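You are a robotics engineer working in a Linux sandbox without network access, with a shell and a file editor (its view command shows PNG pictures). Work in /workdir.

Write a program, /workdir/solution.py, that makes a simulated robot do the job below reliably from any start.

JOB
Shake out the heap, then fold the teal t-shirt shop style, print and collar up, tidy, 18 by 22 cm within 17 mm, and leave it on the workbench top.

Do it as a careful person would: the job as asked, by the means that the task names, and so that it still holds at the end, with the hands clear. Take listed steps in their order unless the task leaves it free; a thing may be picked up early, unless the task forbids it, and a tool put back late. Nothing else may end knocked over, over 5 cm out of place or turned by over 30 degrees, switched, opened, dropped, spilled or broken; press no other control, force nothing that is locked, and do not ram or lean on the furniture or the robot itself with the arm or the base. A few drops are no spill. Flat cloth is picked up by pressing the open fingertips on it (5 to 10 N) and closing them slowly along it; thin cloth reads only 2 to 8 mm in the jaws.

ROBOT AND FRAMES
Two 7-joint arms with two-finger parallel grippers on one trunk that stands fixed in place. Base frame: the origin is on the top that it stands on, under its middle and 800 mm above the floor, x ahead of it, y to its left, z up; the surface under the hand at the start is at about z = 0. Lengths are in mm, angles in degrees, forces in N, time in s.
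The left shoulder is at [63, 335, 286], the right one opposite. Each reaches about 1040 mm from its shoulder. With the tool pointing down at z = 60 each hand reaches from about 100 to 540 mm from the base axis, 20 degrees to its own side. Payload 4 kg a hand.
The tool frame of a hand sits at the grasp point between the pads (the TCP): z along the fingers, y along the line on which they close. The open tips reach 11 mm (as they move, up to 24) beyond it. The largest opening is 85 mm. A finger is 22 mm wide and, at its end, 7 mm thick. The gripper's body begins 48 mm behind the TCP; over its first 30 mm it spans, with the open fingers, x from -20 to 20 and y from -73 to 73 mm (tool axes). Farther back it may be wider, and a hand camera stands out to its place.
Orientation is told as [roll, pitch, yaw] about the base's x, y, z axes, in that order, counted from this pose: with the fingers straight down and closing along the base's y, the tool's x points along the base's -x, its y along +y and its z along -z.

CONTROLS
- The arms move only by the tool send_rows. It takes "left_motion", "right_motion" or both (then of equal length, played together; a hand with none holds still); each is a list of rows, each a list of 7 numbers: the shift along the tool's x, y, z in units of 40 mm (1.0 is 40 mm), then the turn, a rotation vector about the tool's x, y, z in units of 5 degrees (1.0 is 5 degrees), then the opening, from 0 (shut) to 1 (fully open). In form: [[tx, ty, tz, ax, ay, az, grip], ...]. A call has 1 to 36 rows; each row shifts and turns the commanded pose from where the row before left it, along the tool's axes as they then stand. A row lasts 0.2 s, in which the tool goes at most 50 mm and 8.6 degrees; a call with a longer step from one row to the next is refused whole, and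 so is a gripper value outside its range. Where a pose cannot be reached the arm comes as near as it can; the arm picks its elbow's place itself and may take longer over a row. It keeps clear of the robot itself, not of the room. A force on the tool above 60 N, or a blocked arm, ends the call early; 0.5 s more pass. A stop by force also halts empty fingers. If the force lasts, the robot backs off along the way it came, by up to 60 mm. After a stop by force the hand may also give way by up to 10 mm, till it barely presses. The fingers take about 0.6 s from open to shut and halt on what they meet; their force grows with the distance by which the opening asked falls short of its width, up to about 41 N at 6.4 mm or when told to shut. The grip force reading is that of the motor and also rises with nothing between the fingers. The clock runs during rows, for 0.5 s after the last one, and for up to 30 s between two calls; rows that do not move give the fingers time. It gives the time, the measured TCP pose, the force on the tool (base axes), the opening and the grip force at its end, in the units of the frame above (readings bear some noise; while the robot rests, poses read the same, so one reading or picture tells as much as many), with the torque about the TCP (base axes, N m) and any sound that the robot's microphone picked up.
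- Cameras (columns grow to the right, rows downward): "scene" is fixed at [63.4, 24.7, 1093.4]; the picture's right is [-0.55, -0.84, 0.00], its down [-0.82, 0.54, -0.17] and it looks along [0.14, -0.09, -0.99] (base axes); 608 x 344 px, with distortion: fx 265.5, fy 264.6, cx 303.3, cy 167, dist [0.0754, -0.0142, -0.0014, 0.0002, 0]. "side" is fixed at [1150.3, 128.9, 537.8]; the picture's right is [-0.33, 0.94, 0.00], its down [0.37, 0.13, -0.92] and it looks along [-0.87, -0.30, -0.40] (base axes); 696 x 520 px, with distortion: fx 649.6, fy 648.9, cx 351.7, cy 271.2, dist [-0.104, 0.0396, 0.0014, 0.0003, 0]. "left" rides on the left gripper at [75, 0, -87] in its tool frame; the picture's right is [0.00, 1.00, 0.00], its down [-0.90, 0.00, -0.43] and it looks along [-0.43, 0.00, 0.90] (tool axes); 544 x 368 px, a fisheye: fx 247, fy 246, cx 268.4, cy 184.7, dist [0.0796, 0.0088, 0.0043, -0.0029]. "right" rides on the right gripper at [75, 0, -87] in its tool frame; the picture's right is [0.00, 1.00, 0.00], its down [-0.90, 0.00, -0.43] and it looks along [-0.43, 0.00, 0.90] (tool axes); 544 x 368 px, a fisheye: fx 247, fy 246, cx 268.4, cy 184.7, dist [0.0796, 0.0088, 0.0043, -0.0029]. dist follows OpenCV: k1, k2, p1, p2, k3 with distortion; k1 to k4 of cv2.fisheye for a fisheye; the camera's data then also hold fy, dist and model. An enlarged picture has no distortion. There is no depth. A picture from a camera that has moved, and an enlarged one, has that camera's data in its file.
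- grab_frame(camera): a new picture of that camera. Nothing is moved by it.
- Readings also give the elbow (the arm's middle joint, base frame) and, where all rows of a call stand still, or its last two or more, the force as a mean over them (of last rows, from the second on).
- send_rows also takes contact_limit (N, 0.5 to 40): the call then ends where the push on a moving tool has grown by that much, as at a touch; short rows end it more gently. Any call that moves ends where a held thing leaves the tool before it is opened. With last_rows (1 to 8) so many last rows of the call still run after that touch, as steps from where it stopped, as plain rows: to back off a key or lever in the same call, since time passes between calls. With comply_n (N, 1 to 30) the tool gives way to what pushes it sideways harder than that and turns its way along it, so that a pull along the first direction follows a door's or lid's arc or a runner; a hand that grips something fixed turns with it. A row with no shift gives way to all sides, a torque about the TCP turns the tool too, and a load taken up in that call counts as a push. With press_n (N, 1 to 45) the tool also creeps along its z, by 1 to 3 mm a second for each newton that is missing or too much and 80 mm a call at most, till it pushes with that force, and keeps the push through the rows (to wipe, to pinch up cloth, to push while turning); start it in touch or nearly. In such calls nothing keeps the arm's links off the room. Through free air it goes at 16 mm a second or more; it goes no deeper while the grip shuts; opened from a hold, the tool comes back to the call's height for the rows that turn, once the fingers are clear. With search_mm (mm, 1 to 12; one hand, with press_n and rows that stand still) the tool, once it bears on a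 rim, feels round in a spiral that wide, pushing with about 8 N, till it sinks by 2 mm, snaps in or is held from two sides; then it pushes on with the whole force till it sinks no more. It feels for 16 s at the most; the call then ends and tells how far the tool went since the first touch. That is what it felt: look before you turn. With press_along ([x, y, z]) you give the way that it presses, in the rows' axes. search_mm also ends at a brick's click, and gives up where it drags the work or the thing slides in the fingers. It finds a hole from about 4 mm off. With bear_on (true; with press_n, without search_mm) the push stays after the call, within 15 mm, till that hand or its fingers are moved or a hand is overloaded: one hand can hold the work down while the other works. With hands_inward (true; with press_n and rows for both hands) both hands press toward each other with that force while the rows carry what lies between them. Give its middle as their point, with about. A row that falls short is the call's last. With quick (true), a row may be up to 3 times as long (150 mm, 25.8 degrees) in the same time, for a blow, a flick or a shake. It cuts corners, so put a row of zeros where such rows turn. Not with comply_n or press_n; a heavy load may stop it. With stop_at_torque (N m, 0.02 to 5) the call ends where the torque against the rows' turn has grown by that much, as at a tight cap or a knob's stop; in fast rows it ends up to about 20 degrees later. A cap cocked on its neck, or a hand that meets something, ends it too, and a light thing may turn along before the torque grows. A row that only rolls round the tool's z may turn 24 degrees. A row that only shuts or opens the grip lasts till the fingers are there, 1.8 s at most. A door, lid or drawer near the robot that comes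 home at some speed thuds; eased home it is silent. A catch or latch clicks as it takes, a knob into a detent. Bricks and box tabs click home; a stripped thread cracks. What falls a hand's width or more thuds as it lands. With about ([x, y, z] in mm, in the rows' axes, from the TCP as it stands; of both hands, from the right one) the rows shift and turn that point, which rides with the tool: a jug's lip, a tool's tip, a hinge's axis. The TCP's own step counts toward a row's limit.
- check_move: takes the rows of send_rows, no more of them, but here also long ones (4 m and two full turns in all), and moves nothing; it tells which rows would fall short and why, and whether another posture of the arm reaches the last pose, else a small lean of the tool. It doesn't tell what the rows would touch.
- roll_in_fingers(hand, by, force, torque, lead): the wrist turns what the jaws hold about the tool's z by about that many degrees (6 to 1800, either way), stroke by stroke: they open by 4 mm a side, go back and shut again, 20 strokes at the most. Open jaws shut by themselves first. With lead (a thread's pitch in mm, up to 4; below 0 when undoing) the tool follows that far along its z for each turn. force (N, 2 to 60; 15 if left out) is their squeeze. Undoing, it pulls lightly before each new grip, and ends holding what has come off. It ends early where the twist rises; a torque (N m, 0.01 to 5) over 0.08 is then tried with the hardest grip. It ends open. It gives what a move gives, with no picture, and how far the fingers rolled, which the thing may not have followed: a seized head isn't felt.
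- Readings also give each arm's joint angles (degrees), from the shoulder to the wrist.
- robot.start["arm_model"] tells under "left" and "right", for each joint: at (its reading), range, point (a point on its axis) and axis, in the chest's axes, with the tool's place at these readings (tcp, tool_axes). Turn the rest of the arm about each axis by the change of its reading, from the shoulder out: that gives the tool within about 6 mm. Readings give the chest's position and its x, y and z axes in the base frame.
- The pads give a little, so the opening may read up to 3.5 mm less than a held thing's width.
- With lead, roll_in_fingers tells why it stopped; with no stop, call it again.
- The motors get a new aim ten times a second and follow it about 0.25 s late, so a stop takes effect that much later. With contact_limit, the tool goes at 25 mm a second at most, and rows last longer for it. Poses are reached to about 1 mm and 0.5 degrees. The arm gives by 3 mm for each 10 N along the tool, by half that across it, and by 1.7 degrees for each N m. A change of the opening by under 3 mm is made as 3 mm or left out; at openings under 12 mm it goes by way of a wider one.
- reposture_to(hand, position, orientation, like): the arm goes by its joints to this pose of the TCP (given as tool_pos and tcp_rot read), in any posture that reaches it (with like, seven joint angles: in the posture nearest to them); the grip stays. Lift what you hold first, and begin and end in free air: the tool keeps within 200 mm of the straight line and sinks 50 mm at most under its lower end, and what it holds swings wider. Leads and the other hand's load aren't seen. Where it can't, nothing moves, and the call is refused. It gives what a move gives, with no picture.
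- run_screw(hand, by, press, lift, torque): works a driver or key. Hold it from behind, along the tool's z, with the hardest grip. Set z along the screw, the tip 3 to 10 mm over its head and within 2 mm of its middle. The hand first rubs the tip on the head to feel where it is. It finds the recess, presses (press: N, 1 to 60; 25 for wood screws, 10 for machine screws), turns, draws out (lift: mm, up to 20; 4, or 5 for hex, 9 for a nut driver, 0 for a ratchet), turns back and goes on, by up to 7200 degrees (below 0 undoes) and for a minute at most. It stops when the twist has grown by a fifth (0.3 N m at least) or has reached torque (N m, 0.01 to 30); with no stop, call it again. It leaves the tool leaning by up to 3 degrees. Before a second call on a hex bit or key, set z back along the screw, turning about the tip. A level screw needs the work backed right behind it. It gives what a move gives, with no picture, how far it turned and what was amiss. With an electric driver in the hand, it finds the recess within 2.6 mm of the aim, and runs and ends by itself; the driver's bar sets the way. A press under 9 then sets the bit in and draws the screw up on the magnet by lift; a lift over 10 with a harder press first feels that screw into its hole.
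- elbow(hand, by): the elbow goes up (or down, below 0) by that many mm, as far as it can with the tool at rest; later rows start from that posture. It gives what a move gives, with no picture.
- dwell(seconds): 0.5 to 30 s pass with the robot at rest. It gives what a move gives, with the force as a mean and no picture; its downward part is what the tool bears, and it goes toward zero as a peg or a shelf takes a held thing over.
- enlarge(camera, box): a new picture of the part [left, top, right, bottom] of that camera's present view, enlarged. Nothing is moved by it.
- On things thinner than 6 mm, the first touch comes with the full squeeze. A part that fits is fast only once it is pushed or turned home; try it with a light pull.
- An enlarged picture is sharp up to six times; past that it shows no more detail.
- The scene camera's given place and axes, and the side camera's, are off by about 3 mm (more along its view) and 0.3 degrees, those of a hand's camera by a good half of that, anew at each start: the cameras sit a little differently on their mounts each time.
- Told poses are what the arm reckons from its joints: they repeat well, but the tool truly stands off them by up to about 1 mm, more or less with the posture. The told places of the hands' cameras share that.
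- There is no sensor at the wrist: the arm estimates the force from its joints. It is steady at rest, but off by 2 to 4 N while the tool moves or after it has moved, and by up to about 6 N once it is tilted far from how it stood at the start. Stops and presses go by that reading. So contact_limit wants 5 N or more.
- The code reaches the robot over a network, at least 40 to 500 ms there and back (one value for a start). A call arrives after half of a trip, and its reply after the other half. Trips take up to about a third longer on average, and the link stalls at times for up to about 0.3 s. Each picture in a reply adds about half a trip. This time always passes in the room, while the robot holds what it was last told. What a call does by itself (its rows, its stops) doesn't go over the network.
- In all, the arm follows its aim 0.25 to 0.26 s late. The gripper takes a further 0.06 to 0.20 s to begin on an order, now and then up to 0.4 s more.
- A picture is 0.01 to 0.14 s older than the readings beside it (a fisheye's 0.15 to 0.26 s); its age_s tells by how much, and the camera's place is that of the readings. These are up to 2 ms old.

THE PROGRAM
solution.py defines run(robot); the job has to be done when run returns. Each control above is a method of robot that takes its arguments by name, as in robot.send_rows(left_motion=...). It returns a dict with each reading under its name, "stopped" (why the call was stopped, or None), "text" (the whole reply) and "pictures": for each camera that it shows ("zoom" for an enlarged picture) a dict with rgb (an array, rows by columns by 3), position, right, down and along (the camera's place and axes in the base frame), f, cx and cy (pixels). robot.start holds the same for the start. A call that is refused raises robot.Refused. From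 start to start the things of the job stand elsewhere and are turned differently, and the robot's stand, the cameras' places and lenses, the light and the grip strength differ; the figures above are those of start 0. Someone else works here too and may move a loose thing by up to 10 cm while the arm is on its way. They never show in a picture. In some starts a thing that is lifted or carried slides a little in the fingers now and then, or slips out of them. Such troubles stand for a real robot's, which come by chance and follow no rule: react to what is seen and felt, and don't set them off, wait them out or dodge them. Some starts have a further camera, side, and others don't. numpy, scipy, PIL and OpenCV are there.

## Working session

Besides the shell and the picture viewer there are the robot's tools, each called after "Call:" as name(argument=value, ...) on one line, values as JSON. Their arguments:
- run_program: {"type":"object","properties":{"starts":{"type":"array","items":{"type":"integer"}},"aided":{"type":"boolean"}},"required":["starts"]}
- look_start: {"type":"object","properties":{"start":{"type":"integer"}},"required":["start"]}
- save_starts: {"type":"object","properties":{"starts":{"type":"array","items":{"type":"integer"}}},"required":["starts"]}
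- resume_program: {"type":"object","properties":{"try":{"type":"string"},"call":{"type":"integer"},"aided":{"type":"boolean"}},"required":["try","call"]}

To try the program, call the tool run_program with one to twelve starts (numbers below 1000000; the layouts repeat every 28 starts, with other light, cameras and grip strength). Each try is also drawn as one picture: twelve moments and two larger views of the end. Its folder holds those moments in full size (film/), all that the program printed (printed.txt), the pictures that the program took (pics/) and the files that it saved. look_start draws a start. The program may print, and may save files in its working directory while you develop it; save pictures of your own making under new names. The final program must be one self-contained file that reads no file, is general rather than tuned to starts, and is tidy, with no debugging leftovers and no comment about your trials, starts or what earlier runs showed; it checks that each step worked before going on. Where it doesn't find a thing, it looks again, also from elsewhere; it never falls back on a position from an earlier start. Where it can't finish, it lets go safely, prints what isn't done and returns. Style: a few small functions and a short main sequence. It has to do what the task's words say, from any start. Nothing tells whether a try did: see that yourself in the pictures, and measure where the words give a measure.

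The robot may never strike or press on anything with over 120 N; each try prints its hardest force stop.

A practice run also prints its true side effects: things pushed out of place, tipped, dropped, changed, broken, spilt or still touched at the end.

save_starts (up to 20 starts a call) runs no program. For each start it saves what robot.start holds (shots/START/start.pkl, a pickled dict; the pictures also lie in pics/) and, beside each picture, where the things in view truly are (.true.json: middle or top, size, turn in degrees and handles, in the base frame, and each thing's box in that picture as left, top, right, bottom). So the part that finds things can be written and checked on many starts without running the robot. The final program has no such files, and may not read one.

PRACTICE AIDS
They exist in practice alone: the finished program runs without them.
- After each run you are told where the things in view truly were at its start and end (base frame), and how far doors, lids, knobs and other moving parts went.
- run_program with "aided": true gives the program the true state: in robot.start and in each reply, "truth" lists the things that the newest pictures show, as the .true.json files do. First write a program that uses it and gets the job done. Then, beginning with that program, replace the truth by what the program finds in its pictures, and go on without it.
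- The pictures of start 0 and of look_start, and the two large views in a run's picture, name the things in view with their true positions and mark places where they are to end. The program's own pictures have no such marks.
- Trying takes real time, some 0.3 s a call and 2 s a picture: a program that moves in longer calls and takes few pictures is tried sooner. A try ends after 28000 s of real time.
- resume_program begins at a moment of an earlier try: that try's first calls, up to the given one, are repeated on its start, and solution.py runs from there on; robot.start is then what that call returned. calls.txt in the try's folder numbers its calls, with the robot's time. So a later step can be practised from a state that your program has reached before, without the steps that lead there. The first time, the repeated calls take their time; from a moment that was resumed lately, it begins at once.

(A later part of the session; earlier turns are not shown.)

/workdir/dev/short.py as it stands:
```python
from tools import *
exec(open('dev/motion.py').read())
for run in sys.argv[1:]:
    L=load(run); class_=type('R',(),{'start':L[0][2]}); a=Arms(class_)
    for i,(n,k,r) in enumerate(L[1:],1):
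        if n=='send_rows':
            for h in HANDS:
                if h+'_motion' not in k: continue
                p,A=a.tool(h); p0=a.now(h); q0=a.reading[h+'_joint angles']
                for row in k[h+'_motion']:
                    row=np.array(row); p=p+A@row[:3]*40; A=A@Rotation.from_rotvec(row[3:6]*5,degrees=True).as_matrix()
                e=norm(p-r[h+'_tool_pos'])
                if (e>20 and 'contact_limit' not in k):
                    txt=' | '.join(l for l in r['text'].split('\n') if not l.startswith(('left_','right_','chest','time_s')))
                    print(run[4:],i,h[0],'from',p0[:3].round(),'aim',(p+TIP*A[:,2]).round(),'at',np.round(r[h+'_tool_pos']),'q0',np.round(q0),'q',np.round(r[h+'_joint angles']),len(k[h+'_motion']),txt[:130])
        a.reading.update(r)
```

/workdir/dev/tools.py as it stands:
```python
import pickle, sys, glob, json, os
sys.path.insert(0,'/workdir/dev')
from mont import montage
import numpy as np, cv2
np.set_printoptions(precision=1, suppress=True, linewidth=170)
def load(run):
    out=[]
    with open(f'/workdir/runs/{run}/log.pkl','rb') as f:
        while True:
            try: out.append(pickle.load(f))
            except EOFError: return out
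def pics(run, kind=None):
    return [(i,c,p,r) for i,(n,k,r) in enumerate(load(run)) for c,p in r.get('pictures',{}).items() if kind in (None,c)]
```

Call:
run_program(starts=[0,3,5,12,13,4,7,10,6,9,16,2], aided=true)

```text
start 0: the program ran to its end; ended at 335 s after 98 calls; force stops 0; side effects: none; picture: runs/008_start0/film.png
truly, at the start (base frame, mm): workbench top top [11.0, -46.0, 0.0], turned 135.0 degrees; teal t-shirt middle [549.0, -244.0, 32.0], its own corners (two of the hem, then the upper outer ends) [[594.0, -179.0, 1.0], [555.0, -241.0, 1.0], [440.0, -222.0, 1.0], [643.0, -248.0, 1.0]], the middle of its top edge [479.0, -296.0, 5.0], 21% lying open; test block middle [527.0, -520.0, 34.0], turned 123.0 degrees; short bolt middle [425.0, -623.0, 70.0], turned 143.0 degrees; bench scale tare button middle [646.0, -588.0, 19.0], slid to -0.0 (shut 0.0, open 2.0); test block middle [435.0, -640.0, 34.0], turned 143.0 degrees; bench scale middle [624.0, -688.0, 9.0], turned 135.0 degrees
truly, at the end (base frame, mm): workbench top top [11.0, -46.0, 0.0], turned 135.0 degrees; teal t-shirt middle [345.0, -200.0, 7.0], its own corners (two of the hem, then the upper outer ends) [[380.0, 41.0, 3.0], [550.0, -147.0, 2.0], [437.0, -412.0, 9.0], [128.0, -95.0, 6.0]], the middle of its top edge [357.0, -216.0, 25.0], 70% lying open
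truly, parts that move: bench scale tare button slides from 0 (shut) to 2 (open) mm: -0 at the start, -0 to -0 on the way, -0 at the end; sash bolt slides from 0 (shut) to 22 (open) mm: -0 at the start, -0 to -0 on the way, -0 at the end; sash lever turns from 0 (shut) to 80 (open) degrees: -0 at the start, -0 to -0 on the way, -0 at the end; gauge slider slides from 0 (shut) to 130 (open) mm: 0 at the start, 0 to 0 on the way, 0 at the end; vise release button slides from 0 (shut) to 6 (open) mm: -0 at the start, -0 to -0 on the way, -0 at the end; vise jaw slides from 0 (shut) to 97 (open) mm: 61.6 at the start, 61.6 to 61.6 on the way, 61.6 at the end; vise handle turns from 0 (shut) to 360 (open) degrees: 0 at the start, 0 to 0 on the way, 0 at the end
variant 0 True [215. -85.] 0 1
Not done: the shirt does not lie flat

start 3: the program ran to its end; ended at 314 s after 96 calls; force stops 0; side effects: none; picture: runs/008_start3/film.png
truly, at the start (base frame, mm): workbench top top [11.0, -46.0, 0.0], turned 135.0 degrees; teal t-shirt middle [582.0, -325.0, 32.0], its own corners (two of the hem, then the upper outer ends) [[654.0, -291.0, 1.0], [589.0, -326.0, 1.0], [499.0, -252.0, 1.0], [662.0, -376.0, 1.0]], the middle of its top edge [495.0, -335.0, 5.0], 21% lying open; test block middle [527.0, -520.0, 34.0], turned 123.0 degrees; short bolt middle [425.0, -623.0, 70.0], turned 143.0 degrees; bench scale tare button middle [646.0, -588.0, 19.0], slid to -0.0 (shut 0.0, open 2.0); test block middle [435.0, -640.0, 34.0], turned 143.0 degrees; bench scale middle [624.0, -688.0, 9.0], turned 135.0 degrees
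truly, at the end (base frame, mm): workbench top top [11.0, -46.0, 0.0], turned 135.0 degrees; teal t-shirt middle [339.0, -205.0, 3.0], its own corners (two of the hem, then the upper outer ends) [[362.0, 48.0, 15.0], [586.0, -129.0, 8.0], [468.0, -438.0, 1.0], [118.0, -180.0, 23.0]], the middle of its top edge [227.0, -364.0, 2.0], 94% lying open
truly, parts that move: bench scale tare button slides from 0 (shut) to 2 (open) mm: -0 at the start, -0 to -0 on the way, -0 at the end; sash lever turns from 0 (shut) to 80 (open) degrees: -0 at the start, -0 to -0 on the way, -0 at the end; vise release button slides from 0 (shut) to 6 (open) mm: -0 at the start, -0 to -0 on the way, -0 at the end; sash bolt slides from 0 (shut) to 22 (open) mm: -0 at the start, -0 to -0 on the way, -0 at the end; vise jaw slides from 0 (shut) to 97 (open) mm: 61.6 at the start, 61.6 to 61.6 on the way, 61.6 at the end; vise handle turns from 0 (shut) to 360 (open) degrees: 0 at the start, 0 to 0 on the way, 0 at the end; gauge slider slides from 0 (shut) to 130 (open) mm: 0 at the start, 0 to 0 on the way, 0 at the end
variant 3 True [ 235 -117] 0 1
Not done: the shirt does not lie flat

start 5: the program ran to its end; ended at 273 s after 98 calls; force stops 0; side effects: none; picture: runs/008_start5/film.png
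truly, at the start (base frame, mm): workbench top top [11.0, -46.0, 0.0], turned 135.0 degrees; teal t-shirt middle [586.0, -296.0, 32.0], its own corners (two of the hem, then the upper outer ends) [[633.0, -232.0, 1.0], [593.0, -293.0, 1.0], [478.0, -271.0, 1.0], [680.0, -303.0, 1.0]], the middle of its top edge [514.0, -346.0, 5.0], 21% lying open; test block middle [527.0, -520.0, 34.0], turned 123.0 degrees; short bolt middle [425.0, -623.0, 70.0], turned 143.0 degrees; test block middle [435.0, -640.0, 34.0], turned 143.0 degrees; bench scale tare button middle [646.0, -588.0, 19.0], slid to -0.0 (shut 0.0, open 2.0); bench scale middle [624.0, -688.0, 9.0], turned 135.0 degrees; sash bolt middle [192.0, -790.0, 236.0], slid to -0.0 (shut 0.0, open 22.0)
truly, at the end (base frame, mm): workbench top top [11.0, -46.0, 0.0], turned 135.0 degrees; teal t-shirt middle [386.0, -314.0, 4.0], its own corners (two of the hem, then the upper outer ends) [[500.0, -93.0, 12.0], [653.0, -350.0, 2.0], [337.0, -467.0, 1.0], [189.0, -148.0, 12.0]], the middle of its top edge [218.0, -407.0, 2.0], 89% lying open; sash bolt middle [192.0, -790.0, 236.0], slid to -0.0 (shut 0.0, open 22.0); short bolt middle [425.0, -623.0, 70.0], turned 143.0 degrees
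truly, parts that move: bench scale tare button slides from 0 (shut) to 2 (open) mm: -0 at the start, -0 to -0 on the way, -0 at the end; sash bolt slides from 0 (shut) to 22 (open) mm: -0 at the start, -0 to -0 on the way, -0 at the end; sash lever turns from 0 (shut) to 80 (open) degrees: -0 at the start, -0 to -0 on the way, -0 at the end; vise release button slides from 0 (shut) to 6 (open) mm: -0 at the start, -0 to -0 on the way, -0 at the end; vise jaw slides from 0 (shut) to 97 (open) mm: 61.6 at the start, 61.6 to 61.6 on the way, 61.6 at the end; vise handle turns from 0 (shut) to 360 (open) degrees: 0 at the start, 0 to 0 on the way, 0 at the end; gauge slider slides from 0 (shut) to 130 (open) mm: 0 at the start, 0 to 0 on the way, 0 at the end
variant 5 True [150. -39.] 0 1
Not done: the shirt does not lie flat

start 12: the program ran to its end; ended at 337 s after 104 calls; force stops 0; side effects: none; picture: runs/008_start12/film.png
truly, at the start (base frame, mm): workbench top top [11.0, -46.0, 0.0], turned 135.0 degrees; teal t-shirt middle [614.0, -310.0, 32.0], its own corners (two of the hem, then the upper outer ends) [[669.0, -253.0, 1.0], [621.0, -308.0, 1.0], [511.0, -270.0, 1.0], [706.0, -330.0, 1.0]], the middle of its top edge [536.0, -350.0, 5.0], 21% lying open; test block middle [527.0, -520.0, 34.0], turned 123.0 degrees; short bolt middle [425.0, -623.0, 70.0], turned 143.0 degrees; test block middle [435.0, -640.0, 34.0], turned 143.0 degrees; bench scale tare button middle [646.0, -588.0, 19.0], slid to -0.0 (shut 0.0, open 2.0); bench scale middle [624.0, -688.0, 9.0], turned 135.0 degrees
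truly, at the end (base frame, mm): workbench top top [11.0, -46.0, 0.0], turned 135.0 degrees; teal t-shirt middle [290.0, -206.0, 19.0], its own corners (two of the hem, then the upper outer ends) [[261.0, -96.0, 10.0], [296.0, -103.0, 22.0], [276.0, -138.0, 13.0], [284.0, -305.0, 30.0]], the middle of its top edge [217.0, -196.0, 14.0], 26% lying open
truly, parts that move: bench scale tare button slides from 0 (shut) to 2 (open) mm: -0 at the start, -0 to -0 on the way, -0 at the end; sash lever turns from 0 (shut) to 80 (open) degrees: -0 at the start, -0 to -0 on the way, -0 at the end; vise release button slides from 0 (shut) to 6 (open) mm: -0 at the start, -0 to -0 on the way, -0 at the end; sash bolt slides from 0 (shut) to 22 (open) mm: -0 at the start, -0 to -0 on the way, -0 at the end; vise jaw slides from 0 (shut) to 97 (open) mm: 61.6 at the start, 61.6 to 61.6 on the way, 61.6 at the end; vise handle turns from 0 (shut) to 360 (open) degrees: 0 at the start, 0 to 0 on the way, 0 at the end; gauge slider slides from 0 (shut) to 130 (open) mm: 0 at the start, 0 to 0 on the way, 0 at the end
variant 12 False [215. -85.] 45 1
size [215. 226.] fill 0.72

start 13: the program ran to its end; ended at 301 s after 98 calls; force stops 0; side effects: none; picture: runs/008_start13/film.png
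truly, at the start (base frame, mm): workbench top top [11.0, -46.0, 0.0], turned 135.0 degrees; teal t-shirt middle [580.0, -326.0, 32.0], its own corners (two of the hem, then the upper outer ends) [[645.0, -279.0, 1.0], [588.0, -325.0, 1.0], [486.0, -269.0, 1.0], [668.0, -361.0, 1.0]], the middle of its top edge [497.0, -351.0, 5.0], 20% lying open; test block middle [527.0, -520.0, 34.0], turned 123.0 degrees; short bolt middle [425.0, -623.0, 70.0], turned 143.0 degrees; test block middle [435.0, -640.0, 34.0], turned 143.0 degrees; bench scale tare button middle [646.0, -588.0, 19.0], slid to -0.0 (shut 0.0, open 2.0); bench scale middle [624.0, -688.0, 9.0], turned 135.0 degrees
truly, at the end (base frame, mm): workbench top top [11.0, -46.0, 0.0], turned 135.0 degrees; teal t-shirt middle [308.0, -340.0, 7.0], its own corners (two of the hem, then the upper outer ends) [[143.0, -121.0, 14.0], [435.0, -152.0, 2.0], [477.0, -483.0, 1.0], [362.0, -311.0, 1.0]], the middle of its top edge [271.0, -535.0, 14.0], 65% lying open
truly, parts that move: bench scale tare button slides from 0 (shut) to 2 (open) mm: -0 at the start, -0 to -0 on the way, -0 at the end; sash lever turns from 0 (shut) to 80 (open) degrees: -0 at the start, -0 to -0 on the way, -0 at the end; vise release button slides from 0 (shut) to 6 (open) mm: -0 at the start, -0 to -0 on the way, -0 at the end; vise jaw slides from 0 (shut) to 97 (open) mm: 61.6 at the start, 61.6 to 61.6 on the way, 61.6 at the end; vise handle turns from 0 (shut) to 360 (open) degrees: 0 at the start, 0 to 0 on the way, 0 at the end; gauge slider slides from 0 (shut) to 130 (open) mm: 0 at the start, 0 to 0 on the way, 0 at the end; sash bolt slides from 0 (shut) to 22 (open) mm: -0 at the start, -0 to -0 on the way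, -0 at the end
variant 13 False [215. -85.] 45 2
Not done: the shirt does not lie flat

start 4: the program ran to its end; ended at 282 s after 98 calls; force stops 0; side effects: none; picture: runs/008_start4/film.png
truly, at the start (base frame, mm): workbench top top [-60.0, 25.0, 0.0], turned 135.0 degrees; teal t-shirt middle [496.0, -242.0, 32.0], its own corners (two of the hem, then the upper outer ends) [[540.0, -176.0, 1.0], [502.0, -239.0, 1.0], [387.0, -222.0, 1.0], [590.0, -244.0, 1.0]], the middle of its top edge [427.0, -296.0, 5.0], 20% lying open; test block middle [456.0, -449.0, 34.0], turned 123.0 degrees; short bolt middle [355.0, -553.0, 70.0], turned 143.0 degrees; bench scale tare button middle [576.0, -518.0, 19.0], slid to -0.0 (shut 0.0, open 2.0); test block middle [364.0, -569.0, 34.0], turned 143.0 degrees; bench scale middle [554.0, -617.0, 9.0], turned 135.0 degrees
truly, at the end (base frame, mm): workbench top top [-60.0, 25.0, 0.0], turned 135.0 degrees; teal t-shirt middle [351.0, -268.0, 5.0], its own corners (two of the hem, then the upper outer ends) [[542.0, -89.0, 2.0], [566.0, -394.0, 2.0], [338.0, -497.0, 11.0], [200.0, -55.0, 10.0]], the middle of its top edge [296.0, -245.0, 6.0], 80% lying open; short bolt middle [355.0, -553.0, 70.0], turned 143.0 degrees
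truly, parts that move: bench scale tare button slides from 0 (shut) to 2 (open) mm: -0 at the start, -0 to -0 on the way, -0 at the end; sash bolt slides from 0 (shut) to 22 (open) mm: -0 at the start, -0 to -0 on the way, -0 at the end; gauge slider slides from 0 (shut) to 130 (open) mm: 0 at the start, 0 to 0 on the way, 0 at the end; sash lever turns from 0 (shut) to 80 (open) degrees: -0 at the start, -0 to -0 on the way, -0 at the end; vise release button slides from 0 (shut) to 6 (open) mm: -0 at the start, -0 to -0 on the way, -0 at the end; vise jaw slides from 0 (shut) to 97 (open) mm: 61.6 at the start, 61.6 to 61.6 on the way, 61.6 at the end; vise handle turns from 0 (shut) to 360 (open) degrees: 0 at the start, 0 to 0 on the way, 0 at the end
variant 4 True [215. -85.] 0 1
Not done: the shirt does not lie flat

start 7: the program ran to its end; ended at 353 s after 96 calls; force stops 0; side effects: none; picture: runs/008_start7/film.png
truly, at the start (base frame, mm): workbench top top [-60.0, 25.0, 0.0], turned 135.0 degrees; teal t-shirt middle [511.0, -254.0, 32.0], its own corners (two of the hem, then the upper outer ends) [[557.0, -189.0, 1.0], [518.0, -250.0, 1.0], [403.0, -230.0, 1.0], [605.0, -259.0, 1.0]], the middle of its top edge [440.0, -304.0, 5.0], 21% lying open; test block middle [456.0, -449.0, 34.0], turned 123.0 degrees; short bolt middle [355.0, -553.0, 70.0], turned 143.0 degrees; bench scale tare button middle [576.0, -518.0, 19.0], slid to -0.0 (shut 0.0, open 2.0); test block middle [364.0, -569.0, 34.0], turned 143.0 degrees; bench scale middle [554.0, -617.0, 9.0], turned 135.0 degrees
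truly, at the end (base frame, mm): workbench top top [-60.0, 25.0, 0.0], turned 135.0 degrees; teal t-shirt middle [303.0, -156.0, 7.0], its own corners (two of the hem, then the upper outer ends) [[262.0, 71.0, 2.0], [503.0, -49.0, 2.0], [457.0, -362.0, 5.0], [99.0, -157.0, 4.0]], the middle of its top edge [324.0, -167.0, 6.0], 69% lying open
truly, parts that move: bench scale tare button slides from 0 (shut) to 2 (open) mm: -0 at the start, -0 to -0 on the way, -0 at the end; sash bolt slides from 0 (shut) to 22 (open) mm: -0 at the start, -0 to -0 on the way, -0 at the end; gauge slider slides from 0 (shut) to 130 (open) mm: 0 at the start, 0 to 0 on the way, 0 at the end; sash lever turns from 0 (shut) to 80 (open) degrees: -0 at the start, -0 to -0 on the way, -0 at the end; vise release button slides from 0 (shut) to 6 (open) mm: -0 at the start, -0 to -0 on the way, -0 at the end; vise jaw slides from 0 (shut) to 97 (open) mm: 61.6 at the start, 61.6 to 61.6 on the way, 61.6 at the end; vise handle turns from 0 (shut) to 360 (open) degrees: 0 at the start, 0 to 0 on the way, 0 at the end
variant 7 True [ 219. -151.] 0 1
Not done: the shirt does not lie flat

start 10: the program ran to its end; ended at 300 s after 98 calls; force stops 0; side effects: none; picture: runs/008_start10/film.png
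truly, at the start (base frame, mm): workbench top top [-60.0, 25.0, 0.0], turned 135.0 degrees; teal t-shirt middle [481.0, -174.0, 32.0], its own corners (two of the hem, then the upper outer ends) [[521.0, -105.0, 1.0], [487.0, -170.0, 1.0], [371.0, -160.0, 1.0], [575.0, -170.0, 1.0]], the middle of its top edge [415.0, -231.0, 5.0], 21% lying open; test block middle [456.0, -449.0, 34.0], turned 123.0 degrees; short bolt middle [355.0, -553.0, 70.0], turned 143.0 degrees; bench scale tare button middle [576.0, -518.0, 19.0], slid to -0.0 (shut 0.0, open 2.0); test block middle [364.0, -569.0, 34.0], turned 143.0 degrees; bench scale middle [554.0, -617.0, 9.0], turned 135.0 degrees
truly, at the end (base frame, mm): workbench top top [-60.0, 25.0, 0.0], turned 135.0 degrees; teal t-shirt middle [294.0, -225.0, 5.0], its own corners (two of the hem, then the upper outer ends) [[314.0, -172.0, 6.0], [83.0, -47.0, 10.0], [411.0, -30.0, 8.0], [343.0, -489.0, 6.0]], the middle of its top edge [465.0, -271.0, 2.0], 72% lying open; short bolt middle [346.0, -564.0, 70.0], turned 154.0 degrees; test block middle [456.0, -449.0, 34.0], turned 123.0 degrees; test block middle [358.0, -579.0, 34.0], turned 154.0 degrees; sash bolt middle [121.0, -719.0, 236.0], slid to -0.0 (shut 0.0, open 22.0)
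truly, parts that move: bench scale tare button slides from 0 (shut) to 2 (open) mm: -0 at the start, -0 to -0 on the way, -0 at the end; sash bolt slides from 0 (shut) to 22 (open) mm: -0 at the start, -0 to -0 on the way, -0 at the end; gauge slider slides from 0 (shut) to 130 (open) mm: 0 at the start, 0 to 0 on the way, 0 at the end; sash lever turns from 0 (shut) to 80 (open) degrees: -0 at the start, -0 to -0 on the way, -0 at the end; vise release button slides from 0 (shut) to 6 (open) mm: -0 at the start, -0 to -0 on the way, -0 at the end; vise jaw slides from 0 (shut) to 97 (open) mm: 61.6 at the start, 61.6 to 61.6 on the way, 61.6 at the end; vise handle turns from 0 (shut) to 360 (open) degrees: 0 at the start, 0 to 0 on the way, 0 at the end
variant 10 False [215. -85.] 45 1
Starting a step over: a hand fell short of its aim
Starting a step over: the fingers closed on nothing
Not done: the shirt does not lie flat

start 6: the program ran to its end; ended at 290 s after 97 calls; force stops 0; side effects: none; picture: runs/008_start6/film.png
truly, at the start (base frame, mm): workbench top top [275.0, 240.0, 0.0], turned -90.0 degrees; teal t-shirt middle [77.0, 850.0, 32.0], its own corners (two of the hem, then the upper outer ends) [[-2.0, 856.0, 1.0], [71.0, 854.0, 1.0], [113.0, 745.0, 1.0], [34.0, 934.0, 1.0]], the middle of its top edge [157.0, 815.0, 5.0], 21% lying open; parts bin middle [432.0, 139.0, 38.0], turned -92.0 degrees; long bolt middle [555.0, 374.0, 89.0], turned -90.0 degrees; test block middle [563.0, 391.0, 43.0], turned -90.0 degrees; vise handle middle [564.0, 164.0, 47.0], turned to 0.0 degrees (shut 0.0, open 360.0); vise jaw middle [564.0, 346.0, 33.0], slid to 61.6 (shut 0.0, open 97.0); vise release button middle [516.0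, 277.0, 48.0], slid to -0.0 (shut 0.0, open 6.0); sash bolt middle [673.0, 894.0, 236.0], slid to -0.0 (shut 0.0, open 22.0); parts bin middle [364.0, -340.0, 38.0], turned -90.0 degrees; short bolt middle [390.0, 942.0, 70.0], turned -82.0 degrees; medium bolt middle [352.0, -326.0, 8.0], turned -8.0 degrees
truly, at the end (base frame, mm): workbench top top [275.0, 240.0, 0.0], turned -90.0 degrees; teal t-shirt middle [245.0, 208.0, 16.0], its own corners (two of the hem, then the upper outer ends) [[252.0, 290.0, 31.0], [278.0, 421.0, 2.0], [300.0, 292.0, 1.0], [178.0, -38.0, 7.0]], the middle of its top edge [209.0, 199.0, 2.0], 38% lying open; long bolt middle [555.0, 374.0, 89.0], turned -90.0 degrees; vise release button middle [516.0, 277.0, 48.0], slid to -0.0 (shut 0.0, open 6.0); test block middle [563.0, 391.0, 43.0], turned -90.0 degrees; vise jaw middle [564.0, 346.0, 33.0], slid to 61.6 (shut 0.0, open 97.0)
truly, parts that move: vise handle turns from 0 (shut) to 360 (open) degrees: 0 at the start, 0 to 0 on the way, 0 at the end; vise jaw slides from 0 (shut) to 97 (open) mm: 61.6 at the start, 61.6 to 61.6 on the way, 61.6 at the end; vise release button slides from 0 (shut) to 6 (open) mm: -0 at the start, -0 to -0 on the way, -0 at the end; sash bolt slides from 0 (shut) to 22 (open) mm: -0 at the start, -0 to -0 on the way, -0 at the end; bench scale tare button slides from 0 (shut) to 2 (open) mm: -0 at the start, -0 to -0 on the way, -0 at the end
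variant 6 True [215. -85.] 0 1
Not done: the shirt does not lie flat

start 9: the program ran to its end; ended at 324 s after 106 calls; force stops 0; side effects: none; picture: runs/008_start9/film.png
truly, at the start (base frame, mm): workbench top top [275.0, 190.0, 0.0], turned -90.0 degrees; teal t-shirt middle [47.0, 808.0, 32.0], its own corners (two of the hem, then the upper outer ends) [[-31.0, 793.0, 1.0], [40.0, 810.0, 1.0], [109.0, 716.0, 1.0], [-18.0, 877.0, 1.0]], the middle of its top edge [133.0, 796.0, 5.0], 21% lying open; parts bin middle [432.0, 89.0, 38.0], turned -92.0 degrees; vise handle middle [564.0, 114.0, 47.0], turned to 0.0 degrees (shut 0.0, open 360.0); vise release button middle [516.0, 227.0, 48.0], slid to -0.0 (shut 0.0, open 6.0); long bolt middle [555.0, 324.0, 89.0], turned -90.0 degrees; vise jaw middle [564.0, 296.0, 33.0], slid to 61.6 (shut 0.0, open 97.0); test block middle [563.0, 341.0, 43.0], turned -90.0 degrees; sash bolt middle [673.0, 844.0, 236.0], slid to -0.0 (shut 0.0, open 22.0); short bolt middle [390.0, 892.0, 70.0], turned -82.0 degrees; test block middle [395.0, 910.0, 34.0], turned -82.0 degrees; sash lever middle [670.0, 870.0, 117.0], turned to -0.0 degrees (shut 0.0, open 80.0)
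truly, at the end (base frame, mm): workbench top top [275.0, 190.0, 0.0], turned -90.0 degrees; teal t-shirt middle [214.0, 378.0, 6.0], its own corners (two of the hem, then the upper outer ends) [[412.0, 550.0, 2.0], [422.0, 232.0, 2.0], [159.0, 140.0, 5.0], [82.0, 608.0, 15.0]], the middle of its top edge [194.0, 384.0, 6.0], 74% lying open
truly, parts that move: vise handle turns from 0 (shut) to 360 (open) degrees: 0 at the start, 0 to 0 on the way, 0 at the end; vise release button slides from 0 (shut) to 6 (open) mm: -0 at the start, -0 to -0 on the way, -0 at the end; vise jaw slides from 0 (shut) to 97 (open) mm: 61.6 at the start, 61.6 to 61.6 on the way, 61.6 at the end; sash bolt slides from 0 (shut) to 22 (open) mm: -0 at the start, -0 to -0 on the way, -0 at the end; sash lever turns from 0 (shut) to 80 (open) degrees: -0 at the start, -0 to -0 on the way, -0 at the end; bench scale tare button slides from 0 (shut) to 2 (open) mm: -0 at the start, -0 to -0 on the way, -0 at the end
variant 9 True [ 235 -117] 0 1
Starting a step over: a hand fell short of its aim
Not done: the shirt does not lie flat

start 16: the program ran to its end; ended at 341 s after 100 calls; force stops 0; side effects: none; picture: runs/008_start16/film.png
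truly, at the start (base frame, mm): workbench top top [187.0, 11.0, 0.0], turned -135.0 degrees; teal t-shirt middle [368.0, 545.0, 32.0], its own corners (two of the hem, then the upper outer ends) [[307.0, 596.0, 1.0], [365.0, 552.0, 1.0], [336.0, 439.0, 1.0], [380.0, 639.0, 1.0]], the middle of its top edge [413.0, 471.0, 5.0], 21% lying open; long bolt middle [480.0, -93.0, 89.0], turned -135.0 degrees; vise release button middle [384.0, -133.0, 48.0], slid to -0.0 (shut 0.0, open 6.0); test block middle [498.0, -86.0, 43.0], turned -135.0 degrees; vise jaw middle [467.0, -119.0, 33.0], slid to 61.6 (shut 0.0, open 97.0); parts bin middle [227.0, -172.0, 38.0], turned -137.0 degrees; vise handle middle [338.0, -247.0, 47.0], turned to 0.0 degrees (shut 0.0, open 360.0); test block middle [661.0, 527.0, 34.0], turned -147.0 degrees; bench scale tare button middle [730.0, 646.0, 19.0], slid to -0.0 (shut 0.0, open 2.0); short bolt middle [765.0, 426.0, 70.0], turned -127.0 degrees
truly, at the end (base frame, mm): workbench top top [187.0, 11.0, 0.0], turned -135.0 degrees; teal t-shirt middle [262.0, 259.0, 14.0], its own corners (two of the hem, then the upper outer ends) [[308.0, 460.0, 6.0], [368.0, 422.0, 18.0], [282.0, 252.0, 25.0], [267.0, 146.0, 20.0]], the middle of its top edge [237.0, 162.0, 26.0], 40% lying open; long bolt middle [480.0, -93.0, 89.0], turned -135.0 degrees; test block middle [498.0, -86.0, 43.0], turned -135.0 degrees; parts bin middle [227.0, -172.0, 38.0], turned -137.0 degrees; vise release button middle [384.0, -133.0, 48.0], slid to -0.0 (shut 0.0, open 6.0); vise jaw middle [467.0, -119.0, 33.0], slid to 61.6 (shut 0.0, open 97.0); short bolt middle [765.0, 426.0, 70.0], turned -127.0 degrees; test block middle [661.0, 527.0, 34.0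], turned -147.0 degrees; test block middle [781.0, 435.0, 34.0], turned -127.0 degrees
truly, parts that move: vise release button slides from 0 (shut) to 6 (open) mm: -0 at the start, -0 to -0 on the way, -0 at the end; vise jaw slides from 0 (shut) to 97 (open) mm: 61.6 at the start, 61.6 to 61.6 on the way, 61.6 at the end; vise handle turns from 0 (shut) to 360 (open) degrees: 0 at the start, 0 to 0 on the way, 0 at the end; bench scale tare button slides from 0 (shut) to 2 (open) mm: -0 at the start, -0 to -0 on the way, -0 at the end; sash bolt slides from 0 (shut) to 22 (open) mm: -0 at the start, -0 to -0 on the way, -0 at the end; sash lever turns from 0 (shut) to 80 (open) degrees: -0 at the start, -0 to -0 on the way, -0 at the end; gauge slider slides from 0 (shut) to 130 (open) mm: 0 at the start, 0 to 0 on the way, 0 at the end
variant 16 True [ 235 -117] 0 2
Not done: a hand fell short of its aim

start 2: the program ran to its end; ended at 255 s after 80 calls; force stops 0; side effects: none; picture: runs/008_start2/film.png
truly, at the start (base frame, mm): workbench top top [378.0, 414.0, 0.0], turned 45.0 degrees; teal t-shirt middle [123.0, -67.0, 32.0], its own corners (two of the hem, then the upper outer ends) [[180.0, -122.0, 1.0], [125.0, -74.0, 1.0], [162.0, 36.0, 1.0], [104.0, -160.0, 1.0]], the middle of its top edge [83.0, 10.0, 5.0], 21% lying open; parts bin middle [339.0, 596.0, 38.0], turned 43.0 degrees; vise release button middle [182.0, 557.0, 48.0], slid to -0.0 (shut 0.0, open 6.0)
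truly, at the end (base frame, mm): workbench top top [378.0, 414.0, 0.0], turned 45.0 degrees; teal t-shirt middle [386.0, 267.0, 6.0], its own corners (two of the hem, then the upper outer ends) [[305.0, 57.0, 18.0], [199.0, 115.0, 13.0], [301.0, 344.0, 13.0], [464.0, 356.0, 11.0]], the middle of its top edge [494.0, 435.0, 2.0], 63% lying open
truly, parts that move: vise release button slides from 0 (shut) to 6 (open) mm: -0 at the start, -0 to -0 on the way, -0 at the end; bench scale tare button slides from 0 (shut) to 2 (open) mm: -0 at the start, -0 to -0 on the way, -0 at the end; vise handle turns from 0 (shut) to 360 (open) degrees: 0 at the start, 0 to 0 on the way, 0 at the end; vise jaw slides from 0 (shut) to 97 (open) mm: 61.6 at the start, 61.6 to 61.6 on the way, 61.6 at the end; sash bolt slides from 0 (shut) to 22 (open) mm: -0 at the start, -0 to -0 on the way, -0 at the end
variant 2 False [215. -85.] 25 2
Starting a step over: a hand fell short of its aim
Not done: the first side is not folded straight
```

```bash
cd /workdir; rm -f v/a.png; python3 dev/sights.py 6 008_start0 008_start3 008_start5 008_start4 008_start7 008_start9; for s in 0 3 5 4 7 9; do echo "== $s"; grep 'NOTE.*plans\|REFUSED' runs/008_start$s/log.txt | cut -c1-220; done
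```

```text
== 0
NOTE #80 t=258.3 plans [(284, [[194.0, -122.0], [142.0, -404.0]]), (89, [[142.0, -404.0], [194.0, -122.0]])] limit 461
== 3
NOTE #62 t=178.8 plans [(380, [[231.0, -114.0], [124.0, -402.0]]), (147, [[124.0, -402.0], [231.0, -114.0]])] limit 461
NOTE #78 t=250.9 plans [(601, [[-234.0, -110.0], [-123.0, -392.0]]), (384, [[-123.0, -392.0], [-234.0, -110.0]]), (221, [[141.0, -404.0], [202.0, -106.0]])] limit 461
== 5
NOTE #46 t=121.0 plans [] limit 467
NOTE #80 t=217.2 plans [(433, [[-116.0, -44.0], [114.0, -41.0]]), (485, [[-141.0, -54.0], [-138.0, -406.0]]), (305, [[-138.0, -406.0], [-141.0, -54.0]])] limit 467
== 4
NOTE #46 t=111.6 plans [] limit 627
NOTE #80 t=211.1 plans [(425, [[-142.0, -400.0], [-200.0, -123.0]])] limit 627
== 7
NOTE #46 t=127.9 plans [(302, [[207.0, -143.0], [137.0, -402.0]]), (283, [[137.0, -402.0], [207.0, -143.0]]), (378, [[-134.0, -405.0], [-227.0, -163.0]])] limit 616
NOTE #62 t=199.6 plans [(1499, [[210.0, -134.0], [139.0, -402.0]]), (313, [[139.0, -402.0], [210.0, -134.0]]), (396, [[-120.0, -403.0], [-209.0, -148.0]])] limit 616
NOTE #78 t=268.3 plans [(369, [[134.0, -402.0], [191.0, -126.0]])] limit 616
== 9
NOTE #46 t=127.7 plans [(916, [[111.0, -41.0], [-110.0, -38.0]]), (426, [[123.0, -385.0], [231.0, -110.0]])] limit 617
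NOTE #70 t=207.4 plans [(1046, [[-119.0, -38.0], [104.0, -52.0]]), (1181, [[-123.0, -389.0], [-226.0, -118.0]])] limit 617
```

View /workdir/v/a.png

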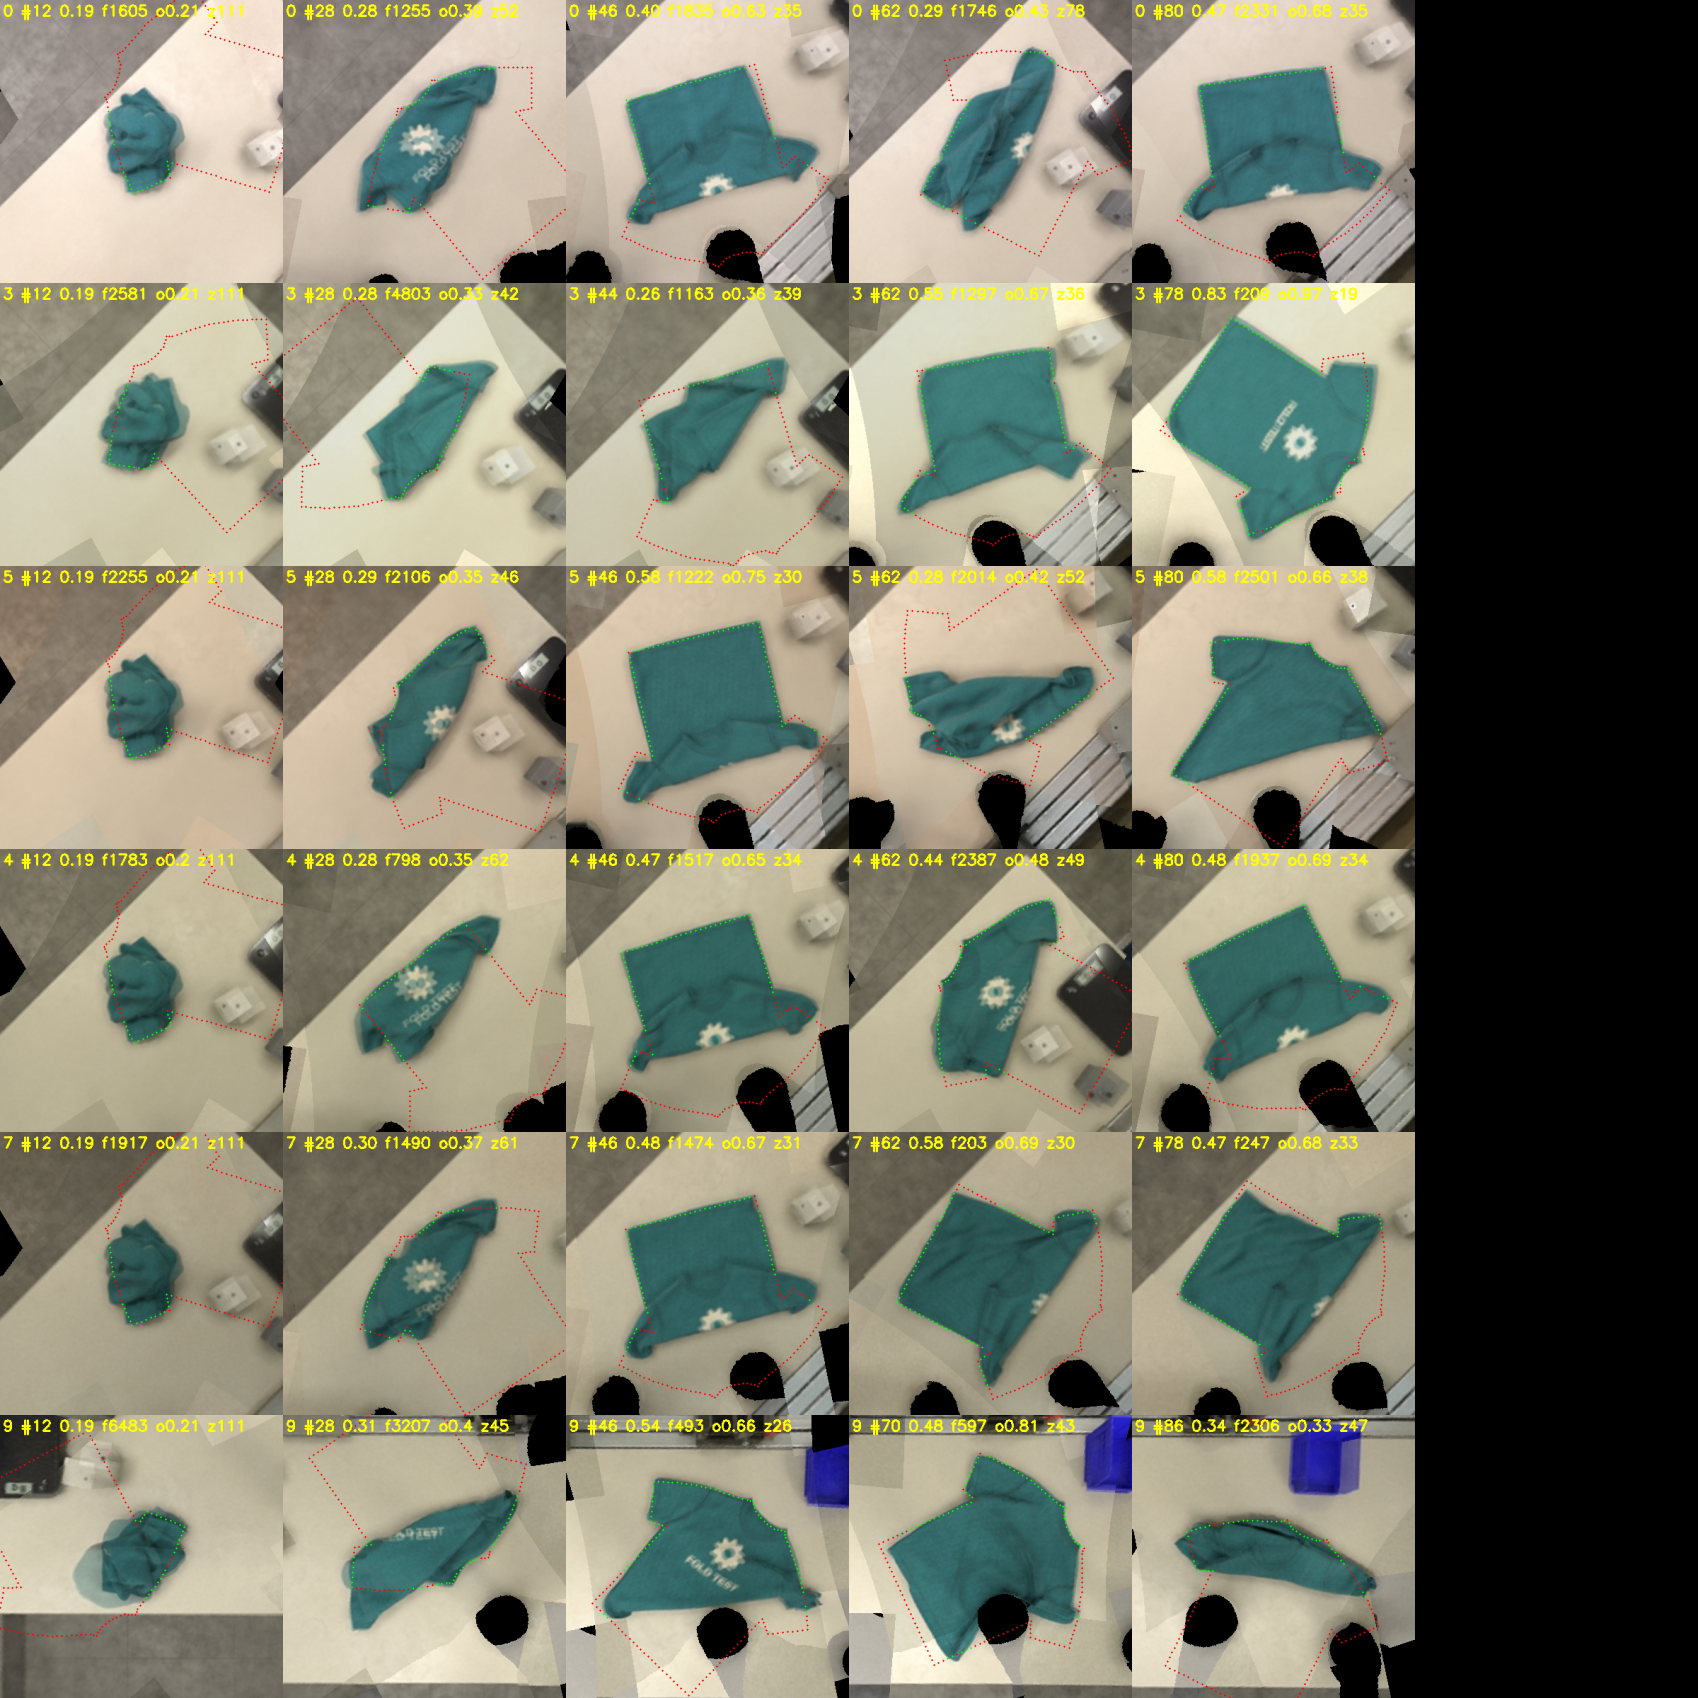

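```bash
cd /workdir; rm -f v/a.png; python3 dev/sights.py 7 008_start12 008_start13 008_start10 008_start6 008_start16 008_start2; for s in 12 13 10 6 16 2; do echo "== $s"; grep 'NOTE.*plans\|REFUSED\|NOTE.*fold cost' runs/008_start$s/log.txt | cut -c1-220; done; python3 dev/short.py 008_start{10,9,16,2} | cut -c1-330
```

```text
== 12
NOTE #46 t=129.6 plans [(440, [[115.0, -40.0], [-122.0, -40.0]]), (61, [[-122.0, -40.0], [115.0, -40.0]]), (608, [[207.0, -93.0], [139.0, -402.0]])] limit 464
NOTE #62 t=188.7 fold cost 25 from [[137.0, -105.0], [143.0, -396.0]] to [[52.0, -105.0], [46.0, -396.0]]
NOTE #76 t=236.8 fold cost 0 from [[-207.0, -110.0], [-129.0, -387.0]] to [[6.0, -110.0], [-72.0, -387.0]]
NOTE #90 t=292.9 fold cost 1 from [[5.0, -16.0]] to [[5.0, -416.0]]
== 13
NOTE #46 t=136.9 plans [(558, [[120.0, -40.0], [-112.0, -40.0]]), (48, [[-112.0, -40.0], [120.0, -40.0]]), (679, [[209.0, -95.0], [139.0, -404.0]])] limit 461
== 10
NOTE #82 t=240.5 plans [(214, [[-113.0, -45.0], [120.0, -35.0]]), (697, [[-206.0, -97.0], [-131.0, -407.0]]), (898, [[-131.0, -407.0], [-206.0, -97.0]])] limit 590
== 6
NOTE #45 t=137.6 plans [] limit 667
NOTE #79 t=227.1 plans [(855, [[-111.0, -39.0], [113.0, -46.0]]), (1165, [[-126.0, -407.0], [-212.0, -92.0]])] limit 667
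== 16
NOTE #46 t=147.8 plans [(441, [[-112.0, -47.0], [117.0, -40.0]]), (348, [[117.0, -40.0], [-112.0, -47.0]]), (129, [[131.0, -388.0], [230.0, -109.0]])] limit 450
NOTE #62 t=197.4 fold cost 31 from [[228.0, -117.0], [135.0, -402.0]] to [[-39.0, -117.0], [54.0, -402.0]]
NOTE #76 t=253.8 fold cost 17 from [[-222.0, -109.0], [-140.0, -375.0]] to [[-5.0, -109.0], [-87.0, -375.0]]
NOTE #90 t=304.3 fold cost 623 from [[49.0, -14.0], [-65.0, -2.0]] to [[49.0, -418.0], [-65.0, -430.0]]
== 2
NOTE #48 t=135.6 plans [(31, [[-112.0, -47.0], [112.0, -36.0]]), (734, [[209.0, -95.0], [126.0, -408.0]]), (490, [[126.0, -408.0], [209.0, -95.0]])] limit 455
NOTE #64 t=200.3 fold cost 67 from [[155.0, -118.0], [149.0, -403.0]] to [[34.0, -118.0], [40.0, -403.0]]
start10 74 l from [ 95. -51.  11.] aim [ 56. -74. 161.] at [ 64. -81.  34.] q0 [  82.   36.   -3.  119.    4.   25. -121.] q [  89.   54.   -2.   82.    2.   72. -124.] 15 left hand out of reach, approached as far as the arm can: row 8 (row 8: the arm would meet the other arm; short by 3.0 mm and 2.0 
start10 74 r from [ 345. -478.    9.] aim [ 306. -500.  159.] at [ 312. -498.   33.] q0 [-28.  32.  -0. 130.   0.  17.  37.] q [-35.  31.  -1. 134.   2.  15.  41.] 15 left hand out of reach, approached as far as the arm can: row 8 (row 8: the arm would meet the other arm; short by 3.0 mm and 2.0 
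start10 75 l from [ 65. -69.  13.] aim [ 65. -69. 200.] at [ 64. -80.  34.] q0 [  89.   54.   -2.   82.    2.   72. -124.] q [  89.   55.   -2.   81.    2.   73. -124.] 8 left hand out of reach, approached as far as the arm can: row 1 (row 1: the arm would meet the other arm; short by 2.0 mm and 5.0 
start9 56 l from [ -5. 440.  10.] aim [-46. 422. 160.] at [-44. 439.  34.] q0 [-116.   38.    8.  138.   -8.   33.   -5.] q [-120.   37.   11.  136.   -4.   34.   -2.] 12 right hand out of reach, approached as far as the arm can: row 6 (row 6: the arm would meet the other arm; short by 4.0 mm and 2.0
start9 56 r from [105. 170.  13.] aim [ 64. 153. 163.] at [ 77. 162.  35.] q0 [ 87.  44.   4.  95.  -4.  40. -80.] q [ 91.  52.   5.  79.  -4.  63. -84.] 12 right hand out of reach, approached as far as the arm can: row 6 (row 6: the arm would meet the other arm; short by 4.0 mm and 2.0
start16 97 l from [357. 105.   9.] aim [257. 496.  20.] at [326. 224. 182.] q0 [102.  52.  49. 137.  46.  -4.  52.] q [  2.   9. -22. 124.   4.  49. 139.] 25 right hand out of reach, approached as far as the arm can: row 10 (row 10: the arm would meet the other arm; short by 17.0 mm and 
start16 97 r from [471. 121.   6.] aim [365. 536.  20.] at [440. 230. 183.] q0 [ 44.  66.  -1.  48.  -5.  77. -29.] q [ 56.  56.   2.  40.  -2.  81. -41.] 25 right hand out of reach, approached as far as the arm can: row 10 (row 10: the arm would meet the other arm; short by 17.0 mm and 
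start16 100 l from [200. 162.  90.] aim [200. 162. 200.] at [202. 158. 200.] q0 [ 25.  16. -30. 137.  13.  36. 101.] q [ 19.   7. -34. 124.   4.  61. 111.] 6 left hand out of reach, approached as far as the arm can: row 6 (row 6: the arm would meet the other arm; short by 23.0 mm and 2.0
start2 40 l from [389. 468.   9.] aim [354. 495. 159.] at [355. 495.  33.] q0 [-26.  35.  -4. 123.   6.  23.  72.] q [-33.  34.  -5. 126.   7.  20.  77.] 12 right hand out of reach, approached as far as the arm can: row 7 (row 7: the arm would meet the other arm; short by 11.0 mm and 6.
start2 40 r from [96. 89.  9.] aim [ 60. 116. 159.] at [ 67. 120.  32.] q0 [  84.   39.   -2.  111.    2.   31. -115.] q [  89.   53.   -1.   81.    1.   68. -118.] 12 right hand out of reach, approached as far as the arm can: row 7 (row 7: the arm would meet the other arm; short by 11.0 mm and 6.
```

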